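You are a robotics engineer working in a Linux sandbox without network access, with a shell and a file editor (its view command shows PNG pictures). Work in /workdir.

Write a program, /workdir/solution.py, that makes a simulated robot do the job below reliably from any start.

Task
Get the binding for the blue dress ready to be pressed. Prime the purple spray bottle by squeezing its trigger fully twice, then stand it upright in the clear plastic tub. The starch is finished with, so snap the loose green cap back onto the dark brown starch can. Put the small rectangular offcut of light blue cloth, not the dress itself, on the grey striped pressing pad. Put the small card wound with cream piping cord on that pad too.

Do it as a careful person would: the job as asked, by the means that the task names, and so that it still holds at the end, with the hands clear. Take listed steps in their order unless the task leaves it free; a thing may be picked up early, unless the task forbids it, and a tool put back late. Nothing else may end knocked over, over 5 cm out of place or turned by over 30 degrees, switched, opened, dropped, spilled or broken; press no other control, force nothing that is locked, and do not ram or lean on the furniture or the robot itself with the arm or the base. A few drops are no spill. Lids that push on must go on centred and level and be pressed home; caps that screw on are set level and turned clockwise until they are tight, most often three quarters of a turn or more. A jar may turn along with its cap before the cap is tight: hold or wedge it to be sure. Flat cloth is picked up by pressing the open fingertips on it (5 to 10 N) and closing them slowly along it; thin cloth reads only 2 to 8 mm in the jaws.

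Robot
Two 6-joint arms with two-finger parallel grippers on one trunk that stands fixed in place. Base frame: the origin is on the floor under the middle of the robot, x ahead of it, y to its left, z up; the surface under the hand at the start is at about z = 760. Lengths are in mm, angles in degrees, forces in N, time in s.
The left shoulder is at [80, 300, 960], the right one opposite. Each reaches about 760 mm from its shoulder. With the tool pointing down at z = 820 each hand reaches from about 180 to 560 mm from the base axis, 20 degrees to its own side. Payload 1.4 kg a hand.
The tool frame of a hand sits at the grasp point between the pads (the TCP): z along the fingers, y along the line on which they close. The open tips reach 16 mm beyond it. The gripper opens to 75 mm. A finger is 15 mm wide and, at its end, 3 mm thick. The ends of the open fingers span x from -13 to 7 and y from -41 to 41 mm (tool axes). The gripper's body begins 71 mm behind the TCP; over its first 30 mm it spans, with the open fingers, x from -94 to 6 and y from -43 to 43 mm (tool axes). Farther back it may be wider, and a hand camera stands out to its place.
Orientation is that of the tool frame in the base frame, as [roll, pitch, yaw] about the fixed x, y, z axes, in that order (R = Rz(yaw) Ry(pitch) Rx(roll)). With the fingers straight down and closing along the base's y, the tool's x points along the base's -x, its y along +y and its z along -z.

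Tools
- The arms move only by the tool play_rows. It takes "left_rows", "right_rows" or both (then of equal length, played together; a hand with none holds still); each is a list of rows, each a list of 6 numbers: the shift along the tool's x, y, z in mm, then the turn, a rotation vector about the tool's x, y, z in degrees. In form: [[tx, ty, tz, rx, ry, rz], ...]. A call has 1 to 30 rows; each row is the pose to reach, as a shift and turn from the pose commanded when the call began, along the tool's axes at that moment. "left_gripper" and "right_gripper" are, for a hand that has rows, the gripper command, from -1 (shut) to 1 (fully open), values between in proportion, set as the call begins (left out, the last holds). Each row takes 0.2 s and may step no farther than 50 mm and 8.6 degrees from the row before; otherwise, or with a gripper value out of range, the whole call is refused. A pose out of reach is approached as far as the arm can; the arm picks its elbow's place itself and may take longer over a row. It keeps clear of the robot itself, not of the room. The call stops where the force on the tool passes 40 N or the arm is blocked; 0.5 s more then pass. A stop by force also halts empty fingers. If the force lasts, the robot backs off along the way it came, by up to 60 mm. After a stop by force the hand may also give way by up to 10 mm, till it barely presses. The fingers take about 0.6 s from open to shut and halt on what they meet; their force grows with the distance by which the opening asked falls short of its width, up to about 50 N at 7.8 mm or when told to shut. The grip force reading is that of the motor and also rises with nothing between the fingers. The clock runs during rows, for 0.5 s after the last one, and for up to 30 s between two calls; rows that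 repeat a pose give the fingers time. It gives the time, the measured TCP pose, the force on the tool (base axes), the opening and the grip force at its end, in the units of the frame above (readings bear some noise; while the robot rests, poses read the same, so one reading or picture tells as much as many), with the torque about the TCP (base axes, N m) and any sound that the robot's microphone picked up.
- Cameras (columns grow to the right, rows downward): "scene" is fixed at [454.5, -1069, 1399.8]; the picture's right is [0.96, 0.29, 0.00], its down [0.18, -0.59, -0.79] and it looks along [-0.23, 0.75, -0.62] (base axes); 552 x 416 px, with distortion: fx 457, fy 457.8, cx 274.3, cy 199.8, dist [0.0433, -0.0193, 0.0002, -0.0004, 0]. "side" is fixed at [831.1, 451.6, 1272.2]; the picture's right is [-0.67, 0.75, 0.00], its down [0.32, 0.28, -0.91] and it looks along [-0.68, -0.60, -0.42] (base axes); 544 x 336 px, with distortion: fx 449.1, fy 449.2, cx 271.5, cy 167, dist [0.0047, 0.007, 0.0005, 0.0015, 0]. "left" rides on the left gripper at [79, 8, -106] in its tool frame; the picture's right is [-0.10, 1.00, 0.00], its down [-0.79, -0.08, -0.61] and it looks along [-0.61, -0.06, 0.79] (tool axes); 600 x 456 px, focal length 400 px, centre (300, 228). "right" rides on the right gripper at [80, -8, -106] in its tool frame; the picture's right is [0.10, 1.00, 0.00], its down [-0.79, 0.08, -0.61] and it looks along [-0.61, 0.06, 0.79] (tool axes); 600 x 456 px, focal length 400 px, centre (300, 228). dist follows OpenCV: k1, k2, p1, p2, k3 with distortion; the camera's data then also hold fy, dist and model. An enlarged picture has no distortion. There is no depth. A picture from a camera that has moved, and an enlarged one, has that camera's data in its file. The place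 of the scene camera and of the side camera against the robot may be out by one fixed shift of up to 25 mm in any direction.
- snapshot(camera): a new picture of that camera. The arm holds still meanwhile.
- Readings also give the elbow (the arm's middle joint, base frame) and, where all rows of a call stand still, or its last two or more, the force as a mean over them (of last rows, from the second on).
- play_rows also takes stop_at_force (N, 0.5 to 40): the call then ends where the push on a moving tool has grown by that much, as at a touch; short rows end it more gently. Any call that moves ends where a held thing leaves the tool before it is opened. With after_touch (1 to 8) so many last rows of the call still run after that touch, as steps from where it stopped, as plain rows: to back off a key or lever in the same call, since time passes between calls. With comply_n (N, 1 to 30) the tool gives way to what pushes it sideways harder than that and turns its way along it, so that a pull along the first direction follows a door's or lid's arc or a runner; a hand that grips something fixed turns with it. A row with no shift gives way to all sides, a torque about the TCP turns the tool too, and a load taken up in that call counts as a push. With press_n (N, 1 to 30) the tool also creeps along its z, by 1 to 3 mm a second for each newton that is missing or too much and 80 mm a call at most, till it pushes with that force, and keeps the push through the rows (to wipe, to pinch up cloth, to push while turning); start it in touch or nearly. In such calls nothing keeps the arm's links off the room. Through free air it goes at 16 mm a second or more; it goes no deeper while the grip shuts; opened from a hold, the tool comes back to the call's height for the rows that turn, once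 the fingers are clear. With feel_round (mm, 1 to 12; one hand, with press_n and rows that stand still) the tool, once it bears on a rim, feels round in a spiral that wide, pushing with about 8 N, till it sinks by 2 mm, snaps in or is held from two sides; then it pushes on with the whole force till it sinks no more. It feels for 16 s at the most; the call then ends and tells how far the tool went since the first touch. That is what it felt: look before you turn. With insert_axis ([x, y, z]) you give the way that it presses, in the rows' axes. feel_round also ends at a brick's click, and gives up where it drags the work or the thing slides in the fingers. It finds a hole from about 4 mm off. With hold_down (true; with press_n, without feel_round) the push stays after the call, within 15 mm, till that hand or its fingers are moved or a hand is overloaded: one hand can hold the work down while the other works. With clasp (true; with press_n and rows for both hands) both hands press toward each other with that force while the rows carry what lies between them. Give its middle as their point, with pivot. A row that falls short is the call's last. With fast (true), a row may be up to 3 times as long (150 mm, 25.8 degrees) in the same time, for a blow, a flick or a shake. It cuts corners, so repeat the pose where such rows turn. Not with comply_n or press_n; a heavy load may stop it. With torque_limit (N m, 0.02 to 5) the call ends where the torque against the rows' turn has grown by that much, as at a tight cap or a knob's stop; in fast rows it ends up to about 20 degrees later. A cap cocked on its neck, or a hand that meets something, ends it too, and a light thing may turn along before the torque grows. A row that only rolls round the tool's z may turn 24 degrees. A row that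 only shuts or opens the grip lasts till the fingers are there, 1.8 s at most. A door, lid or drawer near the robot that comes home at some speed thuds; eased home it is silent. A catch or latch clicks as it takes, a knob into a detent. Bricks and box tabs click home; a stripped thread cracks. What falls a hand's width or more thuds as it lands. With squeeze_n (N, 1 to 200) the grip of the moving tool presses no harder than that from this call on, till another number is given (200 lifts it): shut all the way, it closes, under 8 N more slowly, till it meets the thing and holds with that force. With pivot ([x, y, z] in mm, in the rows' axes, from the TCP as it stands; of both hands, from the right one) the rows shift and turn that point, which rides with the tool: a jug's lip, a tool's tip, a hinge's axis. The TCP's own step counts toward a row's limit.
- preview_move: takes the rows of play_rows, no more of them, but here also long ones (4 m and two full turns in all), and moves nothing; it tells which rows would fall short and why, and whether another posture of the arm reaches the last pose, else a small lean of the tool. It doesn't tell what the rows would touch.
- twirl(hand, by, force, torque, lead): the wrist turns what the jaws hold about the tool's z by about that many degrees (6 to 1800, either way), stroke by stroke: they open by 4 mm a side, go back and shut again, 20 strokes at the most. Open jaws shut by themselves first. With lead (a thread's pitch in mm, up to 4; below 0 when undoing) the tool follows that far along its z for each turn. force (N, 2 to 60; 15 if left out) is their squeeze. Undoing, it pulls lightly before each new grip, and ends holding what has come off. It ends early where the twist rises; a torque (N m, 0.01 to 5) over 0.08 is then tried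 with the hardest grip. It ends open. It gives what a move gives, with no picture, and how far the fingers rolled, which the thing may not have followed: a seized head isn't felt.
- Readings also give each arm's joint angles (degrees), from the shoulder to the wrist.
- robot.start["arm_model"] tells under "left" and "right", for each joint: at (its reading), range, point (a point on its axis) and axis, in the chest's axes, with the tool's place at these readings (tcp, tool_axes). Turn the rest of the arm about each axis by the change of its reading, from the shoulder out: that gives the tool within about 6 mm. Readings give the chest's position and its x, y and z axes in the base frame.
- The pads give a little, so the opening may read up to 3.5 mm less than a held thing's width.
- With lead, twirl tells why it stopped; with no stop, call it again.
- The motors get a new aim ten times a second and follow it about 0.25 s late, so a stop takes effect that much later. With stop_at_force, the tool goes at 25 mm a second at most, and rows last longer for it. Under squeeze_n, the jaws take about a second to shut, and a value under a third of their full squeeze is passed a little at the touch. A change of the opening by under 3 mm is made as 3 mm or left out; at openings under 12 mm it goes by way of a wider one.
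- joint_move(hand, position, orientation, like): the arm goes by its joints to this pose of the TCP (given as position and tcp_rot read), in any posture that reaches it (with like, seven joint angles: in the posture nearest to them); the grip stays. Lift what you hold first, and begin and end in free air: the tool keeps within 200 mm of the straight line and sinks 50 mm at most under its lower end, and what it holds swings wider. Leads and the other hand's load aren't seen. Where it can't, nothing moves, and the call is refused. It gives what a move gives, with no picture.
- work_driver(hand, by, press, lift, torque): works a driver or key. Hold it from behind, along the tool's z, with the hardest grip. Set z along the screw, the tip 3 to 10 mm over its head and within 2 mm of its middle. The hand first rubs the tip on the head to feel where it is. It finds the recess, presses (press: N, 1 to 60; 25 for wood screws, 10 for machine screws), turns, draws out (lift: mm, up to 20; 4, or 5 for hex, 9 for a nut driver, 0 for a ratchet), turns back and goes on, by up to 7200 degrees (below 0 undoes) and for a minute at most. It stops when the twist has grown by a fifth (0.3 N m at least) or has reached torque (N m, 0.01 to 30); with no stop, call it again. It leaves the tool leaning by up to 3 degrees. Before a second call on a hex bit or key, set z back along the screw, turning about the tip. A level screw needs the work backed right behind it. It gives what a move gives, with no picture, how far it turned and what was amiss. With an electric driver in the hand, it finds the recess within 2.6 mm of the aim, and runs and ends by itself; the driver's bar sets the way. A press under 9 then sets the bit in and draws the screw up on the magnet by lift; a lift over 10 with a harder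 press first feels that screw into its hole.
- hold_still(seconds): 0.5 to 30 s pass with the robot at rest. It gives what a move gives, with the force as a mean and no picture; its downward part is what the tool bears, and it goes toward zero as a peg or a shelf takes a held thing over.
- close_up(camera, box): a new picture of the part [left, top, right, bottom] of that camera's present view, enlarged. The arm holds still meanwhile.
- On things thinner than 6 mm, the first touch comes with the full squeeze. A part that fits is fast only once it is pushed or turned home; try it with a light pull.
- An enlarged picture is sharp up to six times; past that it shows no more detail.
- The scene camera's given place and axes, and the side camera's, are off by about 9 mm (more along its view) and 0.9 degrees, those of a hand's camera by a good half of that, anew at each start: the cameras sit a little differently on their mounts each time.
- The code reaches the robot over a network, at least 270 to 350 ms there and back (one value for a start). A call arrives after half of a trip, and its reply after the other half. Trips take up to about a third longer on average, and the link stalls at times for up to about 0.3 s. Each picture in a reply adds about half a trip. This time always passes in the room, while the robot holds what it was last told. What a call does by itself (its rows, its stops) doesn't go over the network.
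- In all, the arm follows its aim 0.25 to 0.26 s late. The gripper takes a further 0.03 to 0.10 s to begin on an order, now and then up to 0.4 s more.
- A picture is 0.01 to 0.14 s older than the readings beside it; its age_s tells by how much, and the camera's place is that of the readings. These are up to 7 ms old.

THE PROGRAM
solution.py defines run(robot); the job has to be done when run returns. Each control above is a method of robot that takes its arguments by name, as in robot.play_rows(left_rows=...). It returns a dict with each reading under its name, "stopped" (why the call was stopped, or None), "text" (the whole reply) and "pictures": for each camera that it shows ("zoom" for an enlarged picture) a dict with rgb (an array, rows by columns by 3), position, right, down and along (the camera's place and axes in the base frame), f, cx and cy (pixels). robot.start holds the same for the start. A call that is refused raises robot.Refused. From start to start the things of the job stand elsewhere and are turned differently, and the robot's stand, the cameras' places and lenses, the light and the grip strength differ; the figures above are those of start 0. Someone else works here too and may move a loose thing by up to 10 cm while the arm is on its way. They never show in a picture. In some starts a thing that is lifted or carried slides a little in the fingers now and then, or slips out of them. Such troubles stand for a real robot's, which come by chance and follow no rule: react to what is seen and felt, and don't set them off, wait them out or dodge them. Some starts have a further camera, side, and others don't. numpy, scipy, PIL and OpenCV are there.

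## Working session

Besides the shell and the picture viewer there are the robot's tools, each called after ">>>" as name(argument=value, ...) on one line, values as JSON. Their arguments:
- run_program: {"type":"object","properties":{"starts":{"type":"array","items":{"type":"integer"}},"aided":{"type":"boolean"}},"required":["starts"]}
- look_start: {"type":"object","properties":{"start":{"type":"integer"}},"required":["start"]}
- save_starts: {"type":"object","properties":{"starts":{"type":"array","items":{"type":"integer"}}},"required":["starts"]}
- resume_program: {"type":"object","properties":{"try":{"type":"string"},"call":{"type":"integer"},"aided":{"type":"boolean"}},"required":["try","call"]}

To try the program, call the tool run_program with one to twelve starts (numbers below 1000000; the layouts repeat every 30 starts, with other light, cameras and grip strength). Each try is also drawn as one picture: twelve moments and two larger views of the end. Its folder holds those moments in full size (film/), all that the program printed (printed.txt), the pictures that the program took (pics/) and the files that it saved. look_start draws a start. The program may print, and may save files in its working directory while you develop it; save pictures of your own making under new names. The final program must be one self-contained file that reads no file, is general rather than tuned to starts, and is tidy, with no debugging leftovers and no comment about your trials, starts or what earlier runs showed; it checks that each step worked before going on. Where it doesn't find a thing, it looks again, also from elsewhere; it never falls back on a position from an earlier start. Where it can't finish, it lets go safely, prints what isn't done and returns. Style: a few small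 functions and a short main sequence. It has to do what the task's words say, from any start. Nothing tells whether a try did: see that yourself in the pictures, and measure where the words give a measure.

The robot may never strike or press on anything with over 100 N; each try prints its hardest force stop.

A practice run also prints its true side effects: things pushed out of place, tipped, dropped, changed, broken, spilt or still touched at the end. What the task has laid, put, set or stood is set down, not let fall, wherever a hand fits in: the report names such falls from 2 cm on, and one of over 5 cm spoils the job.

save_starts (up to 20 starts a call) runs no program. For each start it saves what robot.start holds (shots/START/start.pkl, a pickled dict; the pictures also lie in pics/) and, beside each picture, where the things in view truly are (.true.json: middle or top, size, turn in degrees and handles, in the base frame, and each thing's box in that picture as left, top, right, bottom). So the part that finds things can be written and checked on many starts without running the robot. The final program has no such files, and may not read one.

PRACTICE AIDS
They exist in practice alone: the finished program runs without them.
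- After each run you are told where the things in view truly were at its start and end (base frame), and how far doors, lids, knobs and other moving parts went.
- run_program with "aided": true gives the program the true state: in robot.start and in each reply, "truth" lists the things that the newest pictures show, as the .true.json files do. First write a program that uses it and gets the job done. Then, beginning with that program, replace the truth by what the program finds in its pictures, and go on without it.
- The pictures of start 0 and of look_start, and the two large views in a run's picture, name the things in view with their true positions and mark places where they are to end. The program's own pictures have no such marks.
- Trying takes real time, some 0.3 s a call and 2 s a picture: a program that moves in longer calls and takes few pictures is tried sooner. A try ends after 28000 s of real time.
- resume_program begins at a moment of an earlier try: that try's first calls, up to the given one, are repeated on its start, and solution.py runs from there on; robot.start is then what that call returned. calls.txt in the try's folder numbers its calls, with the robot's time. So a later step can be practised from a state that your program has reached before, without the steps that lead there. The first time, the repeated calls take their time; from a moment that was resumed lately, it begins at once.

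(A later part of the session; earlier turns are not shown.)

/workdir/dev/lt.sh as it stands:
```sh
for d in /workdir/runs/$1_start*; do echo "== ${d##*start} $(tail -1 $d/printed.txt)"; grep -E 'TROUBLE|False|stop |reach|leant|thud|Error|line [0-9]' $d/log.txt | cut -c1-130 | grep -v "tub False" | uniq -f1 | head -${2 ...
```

>>> run_program(starts=[147,152,153,154,155,156,157,158,159,160,161,162])

```text
start 147: the program ran to its end; ended at 456 s after 212 calls; force stops 0; side effects: none; picture: runs/024_start147/film.png
truly, at the start (base frame, mm): small spray bottle middle [511.0, 36.0, 861.0], turned -5.0 degrees; small spray bottle trigger middle [481.0, 38.0, 918.0], turned to -0.0 degrees (shut 0.0, open 20.0); notions tub top [460.0, 230.0, 764.0], turned -4.0 degrees; starch can middle [394.0, -53.0, 823.0], turned -91.0 degrees; blue offcut middle [655.0, -104.0, 761.0], its own corners [[568.0, -164.0, 761.0], [735.0, -159.0, 767.0], [741.0, -54.0, 760.0], [574.0, -57.0, 760.0]], 100% lying open; pressing pad top [533.0, -310.0, 781.0], turned 0.0 degrees; card of piping cord middle [486.0, -34.0, 775.0], turned 180.0 degrees; spray button middle [394.0, -53.0, 891.0], slid to -0.0 (shut 0.0, open 2.0); starch can cap middle [390.0, 90.0, 777.0], turned -90.0 degrees; notions tub middle [460.0, 230.0, 785.0], turned 0.0 degrees; pressing pad middle [533.0, -310.0, 772.0], turned 0.0 degrees
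truly, at the end (base frame, mm): small spray bottle middle [452.0, 228.0, 865.0], turned -1.0 degrees; small spray bottle trigger middle [422.0, 228.0, 921.0], turned to -0.0 degrees (shut 0.0, open 20.0); notions tub top [460.0, 230.0, 763.0], turned -4.0 degrees; starch can middle [394.0, -53.0, 823.0], turned -90.0 degrees; blue offcut middle [574.0, -299.0, 789.0], its own corners [[505.0, -301.0, 785.0], [644.0, -328.0, 787.0], [648.0, -250.0, 787.0], [525.0, -306.0, 784.0]], 64% lying open; pressing pad top [533.0, -310.0, 782.0], turned 0.0 degrees; card of piping cord middle [457.0, -236.0, 795.0], turned -159.0 degrees; starch can cap middle [394.0, -53.0, 884.0], turned -120.0 degrees; notions tub middle [460.0, 230.0, 785.0], turned 0.0 degrees; marker pen middle [400.0, 550.0, 769.0], turned -90.0 degrees; pressing pad middle [533.0, -310.0, 773.0], turned 0.0 degrees
truly, parts that move: small spray bottle trigger turns from 0 (shut) to 20 (open) degrees: -0 at the start, -0 to 20 on the way, -0 at the end; spray button slides from 0 (shut) to 2 (open) mm: -0 at the start, -0 to -0 on the way, -0 at the end; top desk pedestal drawer slides from 0 (shut) to 455 (open) mm: 0 at the start, 0 to 0 on the way, 0 at the end; bobbin cover slides from 0 (shut) to 38 (open) mm: 0 at the start, 0 to 0 on the way, 0 at the end; start button slides from 0 (shut) to 2 (open) mm: -0 at the start, -0 to -0 on the way, -0 at the end; middle desk pedestal drawer slides from 0 (shut) to 455 (open) mm: 0 at the start, 0 to 0 on the way, 0 at the end; reverse lever slides from 0 (shut) to 12 (open) mm: -0 at the start, -0 to -0 on the way, -0 at the end; stitch pattern dial turns from 0 (shut) to 90 (open) degrees: 0 at the start, 0 to 0 on the way, 0 at the end
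All done.

start 152: the program ran to its end; ended at 1104 s after 565 calls; force stops 0; side effects: starch can tipped; starch can/cap tipped; linen spray tipped; starch can/cap on the floor; starch can was pushed out of place; linen spray was dropped, not set down; picture: runs/024_start152/film.png
truly, at the start (base frame, mm): small spray bottle middle [512.0, 42.0, 861.0], turned -124.0 degrees; small spray bottle trigger middle [529.0, 66.0, 918.0], turned to -0.0 degrees (shut 0.0, open 20.0); notions tub top [460.0, 230.0, 764.0], turned -4.0 degrees; starch can middle [398.0, 1.0, 823.0], turned 113.0 degrees; blue offcut middle [655.0, -104.0, 761.0], its own corners [[568.0, -164.0, 761.0], [735.0, -159.0, 767.0], [741.0, -54.0, 760.0], [574.0, -57.0, 760.0]], 100% lying open; pressing pad top [533.0, -310.0, 781.0], turned 0.0 degrees; card of piping cord middle [447.0, -89.0, 775.0], turned -95.0 degrees; spray button middle [398.0, 1.0, 891.0], slid to -0.0 (shut 0.0, open 2.0); marker pen middle [400.0, 550.0, 769.0], turned -90.0 degrees; starch can cap middle [390.0, 90.0, 777.0], turned -90.0 degrees; notions tub middle [460.0, 230.0, 785.0], turned 0.0 degrees; pressing pad middle [533.0, -310.0, 772.0], turned 0.0 degrees; purple clip jaw middle [400.0, 748.0, 772.0], turned to -0.0 degrees (shut 0.0, open 32.0); fabric clip middle [400.0, 747.0, 764.0], turned -90.0 degrees
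truly, at the end (base frame, mm): small spray bottle middle [343.0, 22.0, 775.0], turned 112.0 degrees; small spray bottle trigger middle [303.0, -26.0, 765.0], turned to -0.0 degrees (shut 0.0, open 20.0); notions tub top [460.0, 230.0, 764.0], turned -4.0 degrees; starch can middle [375.0, -91.0, 786.0], turned 165.0 degrees; blue offcut middle [567.0, -307.0, 788.0], its own corners [[499.0, -263.0, 784.0], [643.0, -338.0, 782.0], [644.0, -296.0, 781.0], [521.0, -261.0, 781.0]], 59% lying open; pressing pad top [533.0, -310.0, 781.0], turned 0.0 degrees; card of piping cord middle [423.0, -238.0, 794.0], turned -94.0 degrees; spray button middle [358.0, -157.0, 786.0], slid to -0.0 (shut 0.0, open 2.0); notions tub middle [460.0, 230.0, 785.0], turned 0.0 degrees; marker pen middle [400.0, 550.0, 769.0], turned -90.0 degrees; pressing pad middle [533.0, -310.0, 772.0], turned 0.0 degrees
truly, parts that move: small spray bottle trigger turns from 0 (shut) to 20 (open) degrees: -0 at the start, -0 to 20 on the way, -0 at the end; spray button slides from 0 (shut) to 2 (open) mm: -0 at the start, -0 to -0 on the way, -0 at the end; purple clip jaw turns from 0 (shut) to 32 (open) degrees: -0 at the start, -0 to -0 on the way, -0 at the end; bobbin cover slides from 0 (shut) to 38 (open) mm: 0 at the start, 0 to 0 on the way, 0 at the end; middle desk pedestal drawer slides from 0 (shut) to 455 (open) mm: 0 at the start, 0 to 0 on the way, 0 at the end; start button slides from 0 (shut) to 2 (open) mm: -0 at the start, -0 to -0 on the way, -0 at the end; reverse lever slides from 0 (shut) to 12 (open) mm: -0 at the start, -0 to -0 on the way, -0 at the end; stitch pattern dial turns from 0 (shut) to 90 (open) degrees: 0 at the start, 0 to 0 on the way, 0 at the end
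Trouble: the bottle came down on something else.
Trouble: the bottle came down on something else.
Trouble: the arm does not reach that far.
Trouble: the bottle was not found.
Trouble: the bottle was not found.
Trouble: the bottle was not found.
Trouble: the bottle was not found.
Trouble: the bottle was not found.
Trouble: the bottle was not found.
Trouble: the bottle was not found.
Trouble: the cap was not found.
Trouble: the cap was not found.
Trouble: the cap was not found.
Trouble: the cap was not found.
Trouble: the cap was not found.
Not done: priming the spray bottle; standing the spray bottle in the tub; capping the starch can.

start 153: the program ran to its end; ended at 410 s after 192 calls; force stops 0; side effects: none; picture: runs/024_start153/film.png
truly, at the start (base frame, mm): small spray bottle middle [395.0, 80.0, 861.0], turned -165.0 degrees; small spray bottle trigger middle [424.0, 88.0, 918.0], turned to -0.0 degrees (shut 0.0, open 20.0); notions tub top [360.0, 230.0, 764.0], turned -4.0 degrees; starch can middle [264.0, -100.0, 823.0], turned -30.0 degrees; blue offcut middle [555.0, -104.0, 761.0], its own corners [[468.0, -164.0, 761.0], [635.0, -159.0, 767.0], [641.0, -54.0, 760.0], [474.0, -57.0, 760.0]], 100% lying open; pressing pad top [433.0, -310.0, 781.0], turned 0.0 degrees; card of piping cord middle [424.0, -101.0, 775.0], turned -110.0 degrees; spray button middle [264.0, -100.0, 891.0], slid to -0.0 (shut 0.0, open 2.0); marker pen middle [300.0, 550.0, 769.0], turned -90.0 degrees; pressing pad middle [433.0, -310.0, 772.0], turned 0.0 degrees; notions tub middle [360.0, 230.0, 785.0], turned 0.0 degrees; starch can cap middle [290.0, 90.0, 777.0], turned -90.0 degrees; sewing pin middle [510.0, 715.0, 761.0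], turned 78.0 degrees
truly, at the end (base frame, mm): small spray bottle middle [373.0, 226.0, 865.0], turned 178.0 degrees; small spray bottle trigger middle [403.0, 225.0, 921.0], turned to -0.0 degrees (shut 0.0, open 20.0); notions tub top [360.0, 230.0, 763.0], turned -4.0 degrees; starch can middle [264.0, -100.0, 823.0], turned -30.0 degrees; blue offcut middle [468.0, -288.0, 787.0], its own corners [[419.0, -300.0, 781.0], [538.0, -325.0, 793.0], [538.0, -227.0, 782.0], [423.0, -291.0, 782.0]], 66% lying open; pressing pad top [433.0, -310.0, 781.0], turned 0.0 degrees; card of piping cord middle [363.0, -234.0, 794.0], turned -110.0 degrees; starch can cap middle [264.0, -100.0, 884.0], turned -75.0 degrees; notions tub middle [360.0, 230.0, 785.0], turned 0.0 degrees; pressing pad middle [433.0, -310.0, 772.0], turned 0.0 degrees; marker pen middle [300.0, 550.0, 769.0], turned -90.0 degrees
truly, parts that move: small spray bottle trigger turns from 0 (shut) to 20 (open) degrees: -0 at the start, -0 to 20 on the way, -0 at the end; spray button slides from 0 (shut) to 2 (open) mm: -0 at the start, -0 to -0 on the way, -0 at the end; bobbin cover slides from 0 (shut) to 38 (open) mm: 0 at the start, 0 to 0 on the way, 0 at the end; reverse lever slides from 0 (shut) to 12 (open) mm: -0 at the start, -0 to -0 on the way, -0 at the end; presser foot lever turns from 0 (shut) to 20 (open) degrees: 15.2 at the start, 15.2 to 15.2 on the way, 15.2 at the end; stitch pattern dial turns from 0 (shut) to 90 (open) degrees: 0 at the start, 0 to 0 on the way, 0 at the end; stitch length dial turns from 0 (shut) to 180 (open) degrees: 0 at the start, 0 to 0 on the way, 0 at the end
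All done.

start 154: the program ran to its end; ended at 464 s after 226 calls; force stops 0; side effects: none; picture: runs/024_start154/film.png
truly, at the start (base frame, mm): small spray bottle middle [427.0, 38.0, 861.0], turned -36.0 degrees; small spray bottle trigger middle [402.0, 56.0, 918.0], turned to -0.0 degrees (shut 0.0, open 20.0); notions tub top [360.0, 230.0, 764.0], turned -4.0 degrees; starch can middle [262.0, -78.0, 823.0], turned -158.0 degrees; blue offcut middle [555.0, -104.0, 761.0], its own corners [[468.0, -164.0, 761.0], [635.0, -159.0, 767.0], [641.0, -54.0, 760.0], [474.0, -57.0, 760.0]], 100% lying open; pressing pad top [433.0, -310.0, 781.0], turned 0.0 degrees; card of piping cord middle [428.0, -68.0, 775.0], turned 110.0 degrees; spray button middle [262.0, -78.0, 891.0], slid to -0.0 (shut 0.0, open 2.0); starch can cap middle [290.0, 90.0, 777.0], turned -90.0 degrees; notions tub middle [360.0, 230.0, 785.0], turned 0.0 degrees; pressing pad middle [433.0, -310.0, 772.0], turned 0.0 degrees
truly, at the end (base frame, mm): small spray bottle middle [351.0, 228.0, 865.0], turned -1.0 degrees; small spray bottle trigger middle [321.0, 229.0, 921.0], turned to -0.0 degrees (shut 0.0, open 20.0); notions tub top [360.0, 230.0, 763.0], turned -4.0 degrees; starch can middle [262.0, -78.0, 823.0], turned -158.0 degrees; blue offcut middle [462.0, -311.0, 787.0], its own corners [[380.0, -328.0, 782.0], [521.0, -352.0, 784.0], [550.0, -288.0, 781.0], [416.0, -268.0, 781.0]], 71% lying open; pressing pad top [433.0, -310.0, 781.0], turned 0.0 degrees; card of piping cord middle [359.0, -236.0, 794.0], turned 110.0 degrees; spray button middle [262.0, -78.0, 891.0], slid to -0.0 (shut 0.0, open 2.0); starch can cap middle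 [262.0, -78.0, 884.0], turned -120.0 degrees; notions tub middle [360.0, 230.0, 785.0], turned 0.0 degrees; pressing pad middle [433.0, -310.0, 772.0], turned 0.0 degrees; marker pen middle [300.0, 550.0, 769.0], turned -90.0 degrees
truly, parts that move: small spray bottle trigger turns from 0 (shut) to 20 (open) degrees: -0 at the start, -0 to 20 on the way, -0 at the end; spray button slides from 0 (shut) to 2 (open) mm: -0 at the start, -0 to -0 on the way, -0 at the end; top desk pedestal drawer slides from 0 (shut) to 455 (open) mm: 0 at the start, 0 to 0 on the way, 0 at the end; bobbin cover slides from 0 (shut) to 38 (open) mm: 0 at the start, 0 to 0 on the way, 0 at the end; start button slides from 0 (shut) to 2 (open) mm: -0 at the start, -0 to -0 on the way, -0 at the end; middle desk pedestal drawer slides from 0 (shut) to 455 (open) mm: 0 at the start, 0 to 0 on the way, 0 at the end; reverse lever slides from 0 (shut) to 12 (open) mm: -0 at the start, -0 to -0 on the way, -0 at the end; stitch pattern dial turns from 0 (shut) to 90 (open) degrees: 0 at the start, 0 to 0 on the way, 0 at the end
Trouble: the bottle slipped out of the fingers.
All done.

start 155: the program ran to its end; ended at 403 s after 198 calls; force stops 0; side effects: none; picture: runs/024_start155/film.png
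truly, at the start (base frame, mm): small spray bottle middle [496.0, 36.0, 861.0], turned -109.0 degrees; small spray bottle trigger middle [506.0, 64.0, 918.0], turned to -0.0 degrees (shut 0.0, open 20.0); notions tub top [410.0, 180.0, 764.0], turned -4.0 degrees; starch can middle [333.0, -41.0, 823.0], turned 111.0 degrees; blue offcut middle [605.0, -154.0, 761.0], its own corners [[518.0, -214.0, 761.0], [685.0, -209.0, 767.0], [691.0, -104.0, 760.0], [524.0, -107.0, 760.0]], 100% lying open; pressing pad top [483.0, -360.0, 781.0], turned 0.0 degrees; card of piping cord middle [482.0, -161.0, 775.0], turned -10.0 degrees; spray button middle [333.0, -41.0, 891.0], slid to -0.0 (shut 0.0, open 2.0); starch can cap middle [340.0, 40.0, 777.0], turned -90.0 degrees; notions tub middle [410.0, 180.0, 785.0], turned 0.0 degrees; pressing pad middle [483.0, -360.0, 772.0], turned 0.0 degrees; marker pen middle [350.0, 500.0, 769.0], turned -90.0 degrees
truly, at the end (base frame, mm): small spray bottle middle [420.0, 173.0, 865.0], turned 180.0 degrees; small spray bottle trigger middle [450.0, 173.0, 921.0], turned to -0.0 degrees (shut 0.0, open 20.0); notions tub top [410.0, 180.0, 763.0], turned -4.0 degrees; starch can middle [333.0, -41.0, 823.0], turned 111.0 degrees; blue offcut middle [510.0, -344.0, 785.0], its own corners [[428.0, -383.0, 800.0], [570.0, -391.0, 782.0], [595.0, -299.0, 780.0], [465.0, -313.0, 781.0]], 90% lying open; pressing pad top [483.0, -360.0, 781.0], turned 0.0 degrees; card of piping cord middle [369.0, -286.0, 794.0], turned -10.0 degrees; starch can cap middle [333.0, -41.0, 884.0], turned -75.0 degrees; notions tub middle [410.0, 180.0, 785.0], turned 0.0 degrees; marker pen middle [350.0, 500.0, 769.0], turned -90.0 degrees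; pressing pad middle [483.0, -360.0, 772.0], turned 0.0 degrees
truly, parts that move: small spray bottle trigger turns from 0 (shut) to 20 (open) degrees: -0 at the start, -0 to 20 on the way, -0 at the end; spray button slides from 0 (shut) to 2 (open) mm: -0 at the start, -0 to -0 on the way, -0 at the end; bobbin cover slides from 0 (shut) to 38 (open) mm: 0 at the start, 0 to 0 on the way, 0 at the end; start button slides from 0 (shut) to 2 (open) mm: -0 at the start, -0 to -0 on the way, -0 at the end; reverse lever slides from 0 (shut) to 12 (open) mm: -0 at the start, -0 to -0 on the way, -0 at the end; stitch pattern dial turns from 0 (shut) to 90 (open) degrees: 0 at the start, 0 to 0 on the way, 0 at the end; stitch length dial turns from 0 (shut) to 180 (open) degrees: 0 at the start, 0 to 0 on the way, 0 at the end; presser foot lever turns from 0 (shut) to 20 (open) degrees: 14.6 at the start, 14.6 to 14.6 on the way, 14.6 at the end
All done.

start 156: the program ran to its end; ended at 436 s after 209 calls; force stops 0; side effects: none; picture: runs/024_start156/film.png
truly, at the start (base frame, mm): small spray bottle middle [509.0, -27.0, 861.0], turned 178.0 degrees; small spray bottle trigger middle [539.0, -28.0, 918.0], turned to -0.0 degrees (shut 0.0, open 20.0); notions tub top [460.0, 180.0, 764.0], turned -4.0 degrees; starch can middle [365.0, -46.0, 823.0], turned -129.0 degrees; blue offcut middle [655.0, -154.0, 761.0], its own corners [[568.0, -214.0, 761.0], [735.0, -209.0, 767.0], [741.0, -104.0, 760.0], [574.0, -107.0, 760.0]], 100% lying open; pressing pad top [533.0, -360.0, 781.0], turned 0.0 degrees; card of piping cord middle [494.0, -134.0, 775.0], turned 104.0 degrees; spray button middle [365.0, -46.0, 891.0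], slid to -0.0 (shut 0.0, open 2.0); starch can cap middle [390.0, 40.0, 777.0], turned -90.0 degrees; notions tub middle [460.0, 180.0, 785.0], turned 0.0 degrees; pressing pad middle [533.0, -360.0, 772.0], turned 0.0 degrees
truly, at the end (base frame, mm): small spray bottle middle [466.0, 184.0, 865.0], turned -150.0 degrees; small spray bottle trigger middle [492.0, 200.0, 921.0], turned to -0.0 degrees (shut 0.0, open 20.0); notions tub top [460.0, 180.0, 763.0], turned -4.0 degrees; starch can middle [365.0, -46.0, 823.0], turned -129.0 degrees; blue offcut middle [575.0, -347.0, 788.0], its own corners [[520.0, -351.0, 781.0], [630.0, -394.0, 782.0], [657.0, -300.0, 780.0], [533.0, -344.0, 783.0]], 74% lying open; pressing pad top [533.0, -360.0, 781.0], turned 0.0 degrees; card of piping cord middle [459.0, -284.0, 794.0], turned 107.0 degrees; spray button middle [365.0, -46.0, 891.0], slid to -0.0 (shut 0.0, open 2.0); starch can cap middle [365.0, -46.0, 884.0], turned -114.0 degrees; notions tub middle [460.0, 180.0, 785.0], turned 0.0 degrees; marker pen middle [400.0, 500.0, 769.0], turned -90.0 degrees; pressing pad middle [533.0, -360.0, 772.0], turned 0.0 degrees
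truly, parts that move: small spray bottle trigger turns from 0 (shut) to 20 (open) degrees: -0 at the start, -0 to 20 on the way, -0 at the end; spray button slides from 0 (shut) to 2 (open) mm: -0 at the start, -0 to -0 on the way, -0 at the end; bobbin cover slides from 0 (shut) to 38 (open) mm: 0 at the start, 0 to 0 on the way, 0 at the end; start button slides from 0 (shut) to 2 (open) mm: -0 at the start, -0 to -0 on the way, -0 at the end; reverse lever slides from 0 (shut) to 12 (open) mm: -0 at the start, -0 to -0 on the way, -0 at the end; stitch length dial turns from 0 (shut) to 180 (open) degrees: 0 at the start, 0 to 0 on the way, 0 at the end; presser foot lever turns from 0 (shut) to 20 (open) degrees: 14 at the start, 14 to 14 on the way, 14 at the end
All done.

start 157: the program ran to its end; ended at 373 s after 173 calls; force stops 0; side effects: none; picture: runs/024_start157/film.png
truly, at the start (base frame, mm): small spray bottle middle [459.0, 131.0, 861.0], turned -170.0 degrees; small spray bottle trigger middle [489.0, 136.0, 918.0], turned to -0.0 degrees (shut 0.0, open 20.0); notions tub top [410.0, 230.0, 764.0], turned -4.0 degrees; starch can middle [379.0, 8.0, 823.0], turned 128.0 degrees; blue offcut middle [605.0, -104.0, 761.0], its own corners [[518.0, -163.0, 761.0], [685.0, -159.0, 767.0], [691.0, -54.0, 760.0], [524.0, -57.0, 760.0]], 100% lying open; pressing pad top [483.0, -310.0, 781.0], turned 0.0 degrees; card of piping cord middle [423.0, -109.0, 775.0], turned -6.0 degrees; spray button middle [379.0, 8.0, 891.0], slid to -0.0 (shut 0.0, open 2.0); starch can cap middle [340.0, 90.0, 777.0], turned -90.0 degrees; notions tub middle [410.0, 230.0, 785.0], turned 0.0 degrees; pressing pad middle [483.0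, -310.0, 772.0], turned 0.0 degrees
truly, at the end (base frame, mm): small spray bottle middle [421.0, 227.0, 865.0], turned 179.0 degrees; small spray bottle trigger middle [451.0, 227.0, 921.0], turned to -0.0 degrees (shut 0.0, open 20.0); notions tub top [410.0, 230.0, 763.0], turned -4.0 degrees; starch can middle [379.0, 10.0, 823.0], turned 128.0 degrees; blue offcut middle [516.0, -294.0, 786.0], its own corners [[457.0, -305.0, 782.0], [587.0, -344.0, 782.0], [592.0, -239.0, 780.0], [468.0, -282.0, 782.0]], 80% lying open; pressing pad top [483.0, -310.0, 781.0], turned 0.0 degrees; card of piping cord middle [371.0, -233.0, 794.0], turned -6.0 degrees; notions tub middle [410.0, 230.0, 785.0], turned 0.0 degrees; spray button middle [379.0, 10.0, 891.0], slid to -0.0 (shut 0.0, open 2.0); starch can cap middle [379.0, 10.0, 884.0], turned -80.0 degrees; marker pen middle [350.0, 550.0, 769.0], turned -90.0 degrees; pressing pad middle [483.0, -310.0, 772.0], turned 0.0 degrees
truly, parts that move: small spray bottle trigger turns from 0 (shut) to 20 (open) degrees: -0 at the start, -0 to 20 on the way, -0 at the end; spray button slides from 0 (shut) to 2 (open) mm: -0 at the start, -0 to -0 on the way, -0 at the end; bobbin cover slides from 0 (shut) to 38 (open) mm: 0 at the start, 0 to 0 on the way, 0 at the end; start button slides from 0 (shut) to 2 (open) mm: -0 at the start, -0 to -0 on the way, -0 at the end; stitch length dial turns from 0 (shut) to 180 (open) degrees: 0 at the start, 0 to 0 on the way, 0 at the end; presser foot lever turns from 0 (shut) to 20 (open) degrees: 14 at the start, 14 to 14 on the way, 14 at the end
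All done.

start 158: the program ran to its end; ended at 415 s after 193 calls; force stops 0; side effects: none; picture: runs/024_start158/film.png
truly, at the start (base frame, mm): small spray bottle middle [394.0, 113.0, 861.0], turned -168.0 degrees; small spray bottle trigger middle [423.0, 119.0, 918.0], turned to -0.0 degrees (shut 0.0, open 20.0); notions tub top [360.0, 230.0, 764.0], turned -4.0 degrees; starch can middle [444.0, 18.0, 823.0], turned -41.0 degrees; blue offcut middle [555.0, -104.0, 761.0], its own corners [[468.0, -164.0, 761.0], [635.0, -159.0, 767.0], [641.0, -54.0, 760.0], [474.0, -57.0, 760.0]], 100% lying open; pressing pad top [433.0, -310.0, 781.0], turned 0.0 degrees; card of piping cord middle [364.0, -102.0, 775.0], turned -161.0 degrees; marker pen middle [300.0, 550.0, 769.0], turned -90.0 degrees; spray button middle [444.0, 18.0, 891.0], slid to -0.0 (shut 0.0, open 2.0); starch can cap middle [290.0, 90.0, 777.0], turned -90.0 degrees; notions tub middle [360.0, 230.0, 785.0], turned 0.0 degrees; purple clip jaw middle [300.0, 748.0, 772.0], turned to -0.0 degrees (shut 0.0, open 32.0); pressing pad middle [433.0, -310.0, 772.0], turned 0.0 degrees; fabric clip middle [300.0, 747.0, 764.0], turned -90.0 degrees; sewing pin middle [520.0, 560.0, 761.0], turned -108.0 degrees; sewing pin middle [510.0, 715.0, 761.0], turned 78.0 degrees
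truly, at the end (base frame, mm): small spray bottle middle [375.0, 227.0, 865.0], turned 180.0 degrees; small spray bottle trigger middle [405.0, 227.0, 921.0], turned to -0.0 degrees (shut 0.0, open 20.0); notions tub top [360.0, 230.0, 763.0], turned -4.0 degrees; starch can middle [444.0, 18.0, 823.0], turned -41.0 degrees; blue offcut middle [467.0, -292.0, 786.0], its own corners [[385.0, -326.0, 782.0], [539.0, -334.0, 782.0], [542.0, -233.0, 780.0], [408.0, -252.0, 793.0]], 84% lying open; pressing pad top [433.0, -310.0, 781.0], turned 0.0 degrees; card of piping cord middle [323.0, -238.0, 794.0], turned -130.0 degrees; notions tub middle [360.0, 230.0, 785.0], turned 0.0 degrees; pressing pad middle [433.0, -310.0, 772.0], turned 0.0 degrees; marker pen middle [300.0, 550.0, 769.0], turned -90.0 degrees; spray button middle [444.0, 18.0, 891.0], slid to -0.0 (shut 0.0, open 2.0); starch can cap middle [444.0, 18.0, 884.0], turned -119.0 degrees
truly, parts that move: small spray bottle trigger turns from 0 (shut) to 20 (open) degrees: -0 at the start, -0 to 20 on the way, -0 at the end; spray button slides from 0 (shut) to 2 (open) mm: -0 at the start, -0 to -0 on the way, -0 at the end; purple clip jaw turns from 0 (shut) to 32 (open) degrees: -0 at the start, -0 to -0 on the way, -0 at the end; bobbin cover slides from 0 (shut) to 38 (open) mm: 0 at the start, 0 to 0 on the way, 0 at the end; start button slides from 0 (shut) to 2 (open) mm: -0 at the start, -0 to -0 on the way, -0 at the end; stitch pattern dial turns from 0 (shut) to 90 (open) degrees: 0 at the start, 0 to 0 on the way, 0 at the end; stitch length dial turns from 0 (shut) to 180 (open) degrees: 0 at the start, 0 to 0 on the way, 0 at the end; reverse lever slides from 0 (shut) to 12 (open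) mm: -0 at the start, -0 to -0 on the way, -0 at the end
All done.

start 159: the program ran to its end; ended at 413 s after 195 calls; force stops 0; side effects: none; picture: runs/024_start159/film.png
truly, at the start (base frame, mm): small spray bottle middle [512.0, 62.0, 861.0], turned 142.0 degrees; small spray bottle trigger middle [536.0, 44.0, 918.0], turned to -0.0 degrees (shut 0.0, open 20.0); notions tub top [460.0, 280.0, 764.0], turned -4.0 degrees; starch can middle [383.0, 58.0, 823.0], turned -88.0 degrees; blue offcut middle [655.0, -54.0, 761.0], its own corners [[568.0, -113.0, 761.0], [735.0, -109.0, 767.0], [741.0, -4.0, 760.0], [574.0, -7.0, 760.0]], 100% lying open; pressing pad top [533.0, -260.0, 781.0], turned 0.0 degrees; card of piping cord middle [450.0, -50.0, 775.0], turned 11.0 degrees; spray button middle [383.0, 58.0, 891.0], slid to -0.0 (shut 0.0, open 2.0); starch can cap middle [390.0, 140.0, 777.0], turned -90.0 degrees; notions tub middle [460.0, 280.0, 785.0], turned 0.0 degrees; pressing pad middle [533.0, -260.0, 772.0], turned 0.0 degrees
truly, at the end (base frame, mm): small spray bottle middle [472.0, 280.0, 865.0], turned 180.0 degrees; small spray bottle trigger middle [502.0, 280.0, 921.0], turned to -0.0 degrees (shut 0.0, open 20.0); notions tub top [460.0, 280.0, 763.0], turned -4.0 degrees; starch can middle [384.0, 57.0, 823.0], turned -88.0 degrees; blue offcut middle [571.0, -255.0, 788.0], its own corners [[509.0, -293.0, 785.0], [626.0, -296.0, 782.0], [647.0, -207.0, 781.0], [529.0, -245.0, 781.0]], 72% lying open; pressing pad top [533.0, -260.0, 781.0], turned 0.0 degrees; card of piping cord middle [457.0, -186.0, 794.0], turned 11.0 degrees; spray button middle [384.0, 57.0, 891.0], slid to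 -0.0 (shut 0.0, open 2.0); starch can cap middle [384.0, 57.0, 884.0], turned -90.0 degrees; notions tub middle [460.0, 280.0, 785.0], turned 0.0 degrees; pressing pad middle [533.0, -260.0, 772.0], turned 0.0 degrees
truly, parts that move: small spray bottle trigger turns from 0 (shut) to 20 (open) degrees: -0 at the start, -0 to 20 on the way, -0 at the end; spray button slides from 0 (shut) to 2 (open) mm: -0 at the start, -0 to -0 on the way, -0 at the end; bobbin cover slides from 0 (shut) to 38 (open) mm: 0 at the start, 0 to 0 on the way, 0 at the end; start button slides from 0 (shut) to 2 (open) mm: -0 at the start, -0 to -0 on the way, -0 at the end; reverse lever slides from 0 (shut) to 12 (open) mm: -0 at the start, -0 to -0 on the way, -0 at the end; stitch pattern dial turns from 0 (shut) to 90 (open) degrees: 0 at the start, 0 to 0 on the way, 0 at the end; stitch length dial turns from 0 (shut) to 180 (open) degrees: 0 at the start, 0 to 0 on the way, 0 at the end
All done.

start 160: the program ran to its end; ended at 435 s after 197 calls; force stops 0; side effects: none; picture: runs/024_start160/film.png
truly, at the start (base frame, mm): small spray bottle middle [439.0, 103.0, 861.0], turned 163.0 degrees; small spray bottle trigger middle [468.0, 95.0, 918.0], turned to -0.0 degrees (shut 0.0, open 20.0); notions tub top [410.0, 230.0, 764.0], turned -4.0 degrees; starch can middle [409.0, 16.0, 823.0], turned -53.0 degrees; blue offcut middle [605.0, -104.0, 761.0], its own corners [[518.0, -164.0, 761.0], [685.0, -159.0, 767.0], [691.0, -54.0, 760.0], [524.0, -57.0, 760.0]], 100% lying open; pressing pad top [483.0, -310.0, 781.0], turned 0.0 degrees; card of piping cord middle [495.0, -19.0, 775.0], turned 102.0 degrees; spray button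 middle [409.0, 16.0, 891.0], slid to -0.0 (shut 0.0, open 2.0); starch can cap middle [340.0, 90.0, 777.0], turned -90.0 degrees; notions tub middle [410.0, 230.0, 785.0], turned 0.0 degrees; pressing pad middle [483.0, -310.0, 772.0], turned 0.0 degrees; marker pen middle [350.0, 550.0, 769.0], turned -90.0 degrees
truly, at the end (base frame, mm): small spray bottle middle [421.0, 228.0, 865.0], turned -180.0 degrees; small spray bottle trigger middle [451.0, 228.0, 921.0], turned to -0.0 degrees (shut 0.0, open 20.0); notions tub top [410.0, 230.0, 763.0], turned -4.0 degrees; starch can middle [407.0, 16.0, 823.0], turned -53.0 degrees; blue offcut middle [522.0, -304.0, 788.0], its own corners [[453.0, -312.0, 782.0], [583.0, -338.0, 783.0], [609.0, -274.0, 781.0], [474.0, -303.0, 786.0]], 70% lying open; pressing pad top [483.0, -310.0, 781.0], turned 0.0 degrees; card of piping cord middle [411.0, -236.0, 794.0], turned 74.0 degrees; notions tub middle [410.0, 230.0, 785.0], turned 0.0 degrees; spray button middle [407.0, 16.0, 891.0], slid to -0.0 (shut 0.0, open 2.0); starch can cap middle [407.0, 16.0, 884.0], turned -73.0 degrees; pressing pad middle [483.0, -310.0, 772.0], turned 0.0 degrees; marker pen middle [350.0, 550.0, 769.0], turned -90.0 degrees
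truly, parts that move: small spray bottle trigger turns from 0 (shut) to 20 (open) degrees: -0 at the start, -0 to 20 on the way, -0 at the end; spray button slides from 0 (shut) to 2 (open) mm: -0 at the start, -0 to -0 on the way, -0 at the end; bobbin cover slides from 0 (shut) to 38 (open) mm: 0 at the start, 0 to 0 on the way, 0 at the end; start button slides from 0 (shut) to 2 (open) mm: -0 at the start, -0 to -0 on the way, -0 at the end; reverse lever slides from 0 (shut) to 12 (open) mm: -0 at the start, -0 to -0 on the way, -0 at the end; stitch pattern dial turns from 0 (shut) to 90 (open) degrees: 0 at the start, 0 to 0 on the way, 0 at the end; stitch length dial turns from 0 (shut) to 180 (open) degrees: 0 at the start, 0 to 0 on the way, 0 at the end
All done.

start 161: the program ran to its end; ended at 418 s after 194 calls; force stops 0; side effects: none; picture: runs/024_start161/film.png
truly, at the start (base frame, mm): small spray bottle middle [530.0, 55.0, 861.0], turned 86.0 degrees; small spray bottle trigger middle [528.0, 25.0, 918.0], turned to -0.0 degrees (shut 0.0, open 20.0); notions tub top [460.0, 280.0, 764.0], turned -4.0 degrees; starch can middle [357.0, -1.0, 823.0], turned 131.0 degrees; blue offcut middle [655.0, -54.0, 761.0], its own corners [[568.0, -114.0, 761.0], [735.0, -109.0, 767.0], [741.0, -4.0, 760.0], [574.0, -7.0, 760.0]], 100% lying open; pressing pad top [533.0, -260.0, 781.0], turned 0.0 degrees; card of piping cord middle [524.0, -58.0, 775.0], turned -86.0 degrees; spray button middle [357.0, -1.0, 891.0], slid to -0.0 (shut 0.0, open 2.0); starch can cap middle [390.0, 140.0, 777.0], turned -90.0 degrees; notions tub middle [460.0, 280.0, 785.0], turned 0.0 degrees; pressing pad middle [533.0, -260.0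, 772.0], turned 0.0 degrees
truly, at the end (base frame, mm): small spray bottle middle [451.0, 276.0, 865.0], turned -1.0 degrees; small spray bottle trigger middle [421.0, 276.0, 921.0], turned to -0.0 degrees (shut 0.0, open 20.0); starch can middle [358.0, -2.0, 823.0], turned 131.0 degrees; blue offcut middle [574.0, -248.0, 785.0], its own corners [[479.0, -288.0, 784.0], [637.0, -301.0, 783.0], [653.0, -198.0, 780.0], [537.0, -229.0, 781.0]], 82% lying open; pressing pad top [533.0, -260.0, 782.0], turned 0.0 degrees; card of piping cord middle [461.0, -189.0, 795.0], turned -87.0 degrees; spray button middle [358.0, -2.0, 891.0], slid to -0.0 (shut 0.0, open 2.0); starch can cap middle [358.0, -2.0, 884.0], turned -134.0 degrees; notions tub middle [460.0, 280.0, 785.0], turned 0.0 degrees; pressing pad middle [533.0, -260.0, 773.0], turned 0.0 degrees
truly, parts that move: small spray bottle trigger turns from 0 (shut) to 20 (open) degrees: -0 at the start, -0 to 20 on the way, -0 at the end; spray button slides from 0 (shut) to 2 (open) mm: -0 at the start, -0 to -0 on the way, -0 at the end; top desk pedestal drawer slides from 0 (shut) to 455 (open) mm: 0 at the start, 0 to 0 on the way, 0 at the end; bobbin cover slides from 0 (shut) to 38 (open) mm: 0 at the start, 0 to 0 on the way, 0 at the end; start button slides from 0 (shut) to 2 (open) mm: -0 at the start, -0 to -0 on the way, -0 at the end; middle desk pedestal drawer slides from 0 (shut) to 455 (open) mm: 0 at the start, 0 to 0 on the way, 0 at the end; reverse lever slides from 0 (shut) to 12 (open) mm: -0 at the start, -0 to -0 on the way, -0 at the end; stitch pattern dial turns from 0 (shut) to 90 (open) degrees: 0 at the start, 0 to 0 on the way, 0 at the end
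All done.

start 162: the program ran to its end; ended at 417 s after 199 calls; force stops 0; side effects: none; picture: runs/024_start162/film.png
truly, at the start (base frame, mm): small spray bottle middle [468.0, 119.0, 861.0], turned -22.0 degrees; small spray bottle trigger middle [441.0, 130.0, 918.0], turned to -0.0 degrees (shut 0.0, open 20.0); notions tub top [410.0, 230.0, 764.0], turned -4.0 degrees; starch can middle [367.0, -119.0, 823.0], turned 11.0 degrees; blue offcut middle [605.0, -104.0, 761.0], its own corners [[518.0, -164.0, 761.0], [685.0, -159.0, 767.0], [691.0, -54.0, 760.0], [524.0, -57.0, 760.0]], 100% lying open; pressing pad top [483.0, -310.0, 781.0], turned 0.0 degrees; card of piping cord middle [473.0, -36.0, 775.0], turned 14.0 degrees; spray button middle [367.0, -119.0, 891.0], slid to -0.0 (shut 0.0, open 2.0); marker pen middle [350.0, 550.0, 769.0], turned -90.0 degrees; starch can cap middle [340.0, 90.0, 777.0], turned -90.0 degrees; notions tub middle [410.0, 230.0, 785.0], turned 0.0 degrees; purple clip jaw middle [350.0, 748.0, 772.0], turned to -0.0 degrees (shut 0.0, open 32.0); fabric clip middle [350.0, 747.0, 764.0], turned -90.0 degrees; pressing pad middle [483.0, -310.0, 772.0], turned 0.0 degrees
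truly, at the end (base frame, mm): small spray bottle middle [403.0, 225.0, 865.0], turned 0.0 degrees; small spray bottle trigger middle [373.0, 226.0, 921.0], turned to -0.0 degrees (shut 0.0, open 20.0); notions tub top [410.0, 230.0, 763.0], turned -4.0 degrees; starch can middle [367.0, -119.0, 823.0], turned 11.0 degrees; blue offcut middle [515.0, -292.0, 786.0], its own corners [[429.0, -341.0, 795.0], [590.0, -336.0, 789.0], [592.0, -233.0, 789.0], [454.0, -260.0, 780.0]], 76% lying open; pressing pad top [483.0, -310.0, 781.0], turned 0.0 degrees; card of piping cord middle [366.0, -275.0, 795.0], turned 14.0 degrees; starch can cap middle [367.0, -119.0, 884.0], turned -91.0 degrees; notions tub middle [410.0, 230.0, 785.0], turned 0.0 degrees; pressing pad middle [483.0, -310.0, 772.0], turned 0.0 degrees; marker pen middle [350.0, 550.0, 769.0], turned -90.0 degrees
truly, parts that move: small spray bottle trigger turns from 0 (shut) to 20 (open) degrees: -0 at the start, -0 to 20 on the way, -0 at the end; spray button slides from 0 (shut) to 2 (open) mm: -0 at the start, -0 to -0 on the way, -0 at the end; purple clip jaw turns from 0 (shut) to 32 (open) degrees: -0 at the start, -0 to -0 on the way, -0 at the end; bobbin cover slides from 0 (shut) to 38 (open) mm: 0 at the start, 0 to 0 on the way, 0 at the end
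All done.
```

```bash
cd /workdir/dev && bash lt.sh 024
```

```text
== 147 All done.
331 TROUBLE in plan_move no hand can move the card from where it is
344 v45 glance right card False [491.2 -47.7 758.5] y-4 l0.0 0.15
== 152 Not done: priming the spray bottle; standing the spray bottle in the tub; capping the starch can.
112 TROUBLE in set_down the bottle came down on something else
187   stop right stopped in row 4 (right hand): the held thing left the tool; the commanded pose is now the measured one
187 TROUBLE in check_hold the bottle slipped out of the fingers
222    left hand out of reach, approached as far as the arm can: row 1 (row 1: joint 6 at its end (1 is at the shoulder); short
237    heard: thud, thud, thud
246 v33 spot bottle 2 False 0.12 
257 v35 spot bottle 4 False 0.13 
261 v36 spot bottle 5 False 0.12 
275 v37 spot bottle 6 False 0.12 
289 v38 spot bottle 7 False 0.09 
300 v39 spot bottle 8 False 0.13 
307 v40 spot bottle 9 False 0.13 
== 153 All done.
== 154 All done.
207   stop left stopped in row 6 (left hand): the held thing left the tool; the commanded pose is now the measured one
207 TROUBLE in check_hold the bottle slipped out of the fingers
== 155 All done.
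== 156 All done.
363 v48 spot offcut 2 False 0.57 
377 v51 glance right card False [ 489.3 -134.   760. ] y103 l0.0 0.0
== 157 All done.
== 158 All done.
== 159 All done.
== 160 All done.
364 v50 glance right card False [492.7 -17.7 760. ] y102 l0.0 0.0
== 161 All done.
== 162 All done.
```

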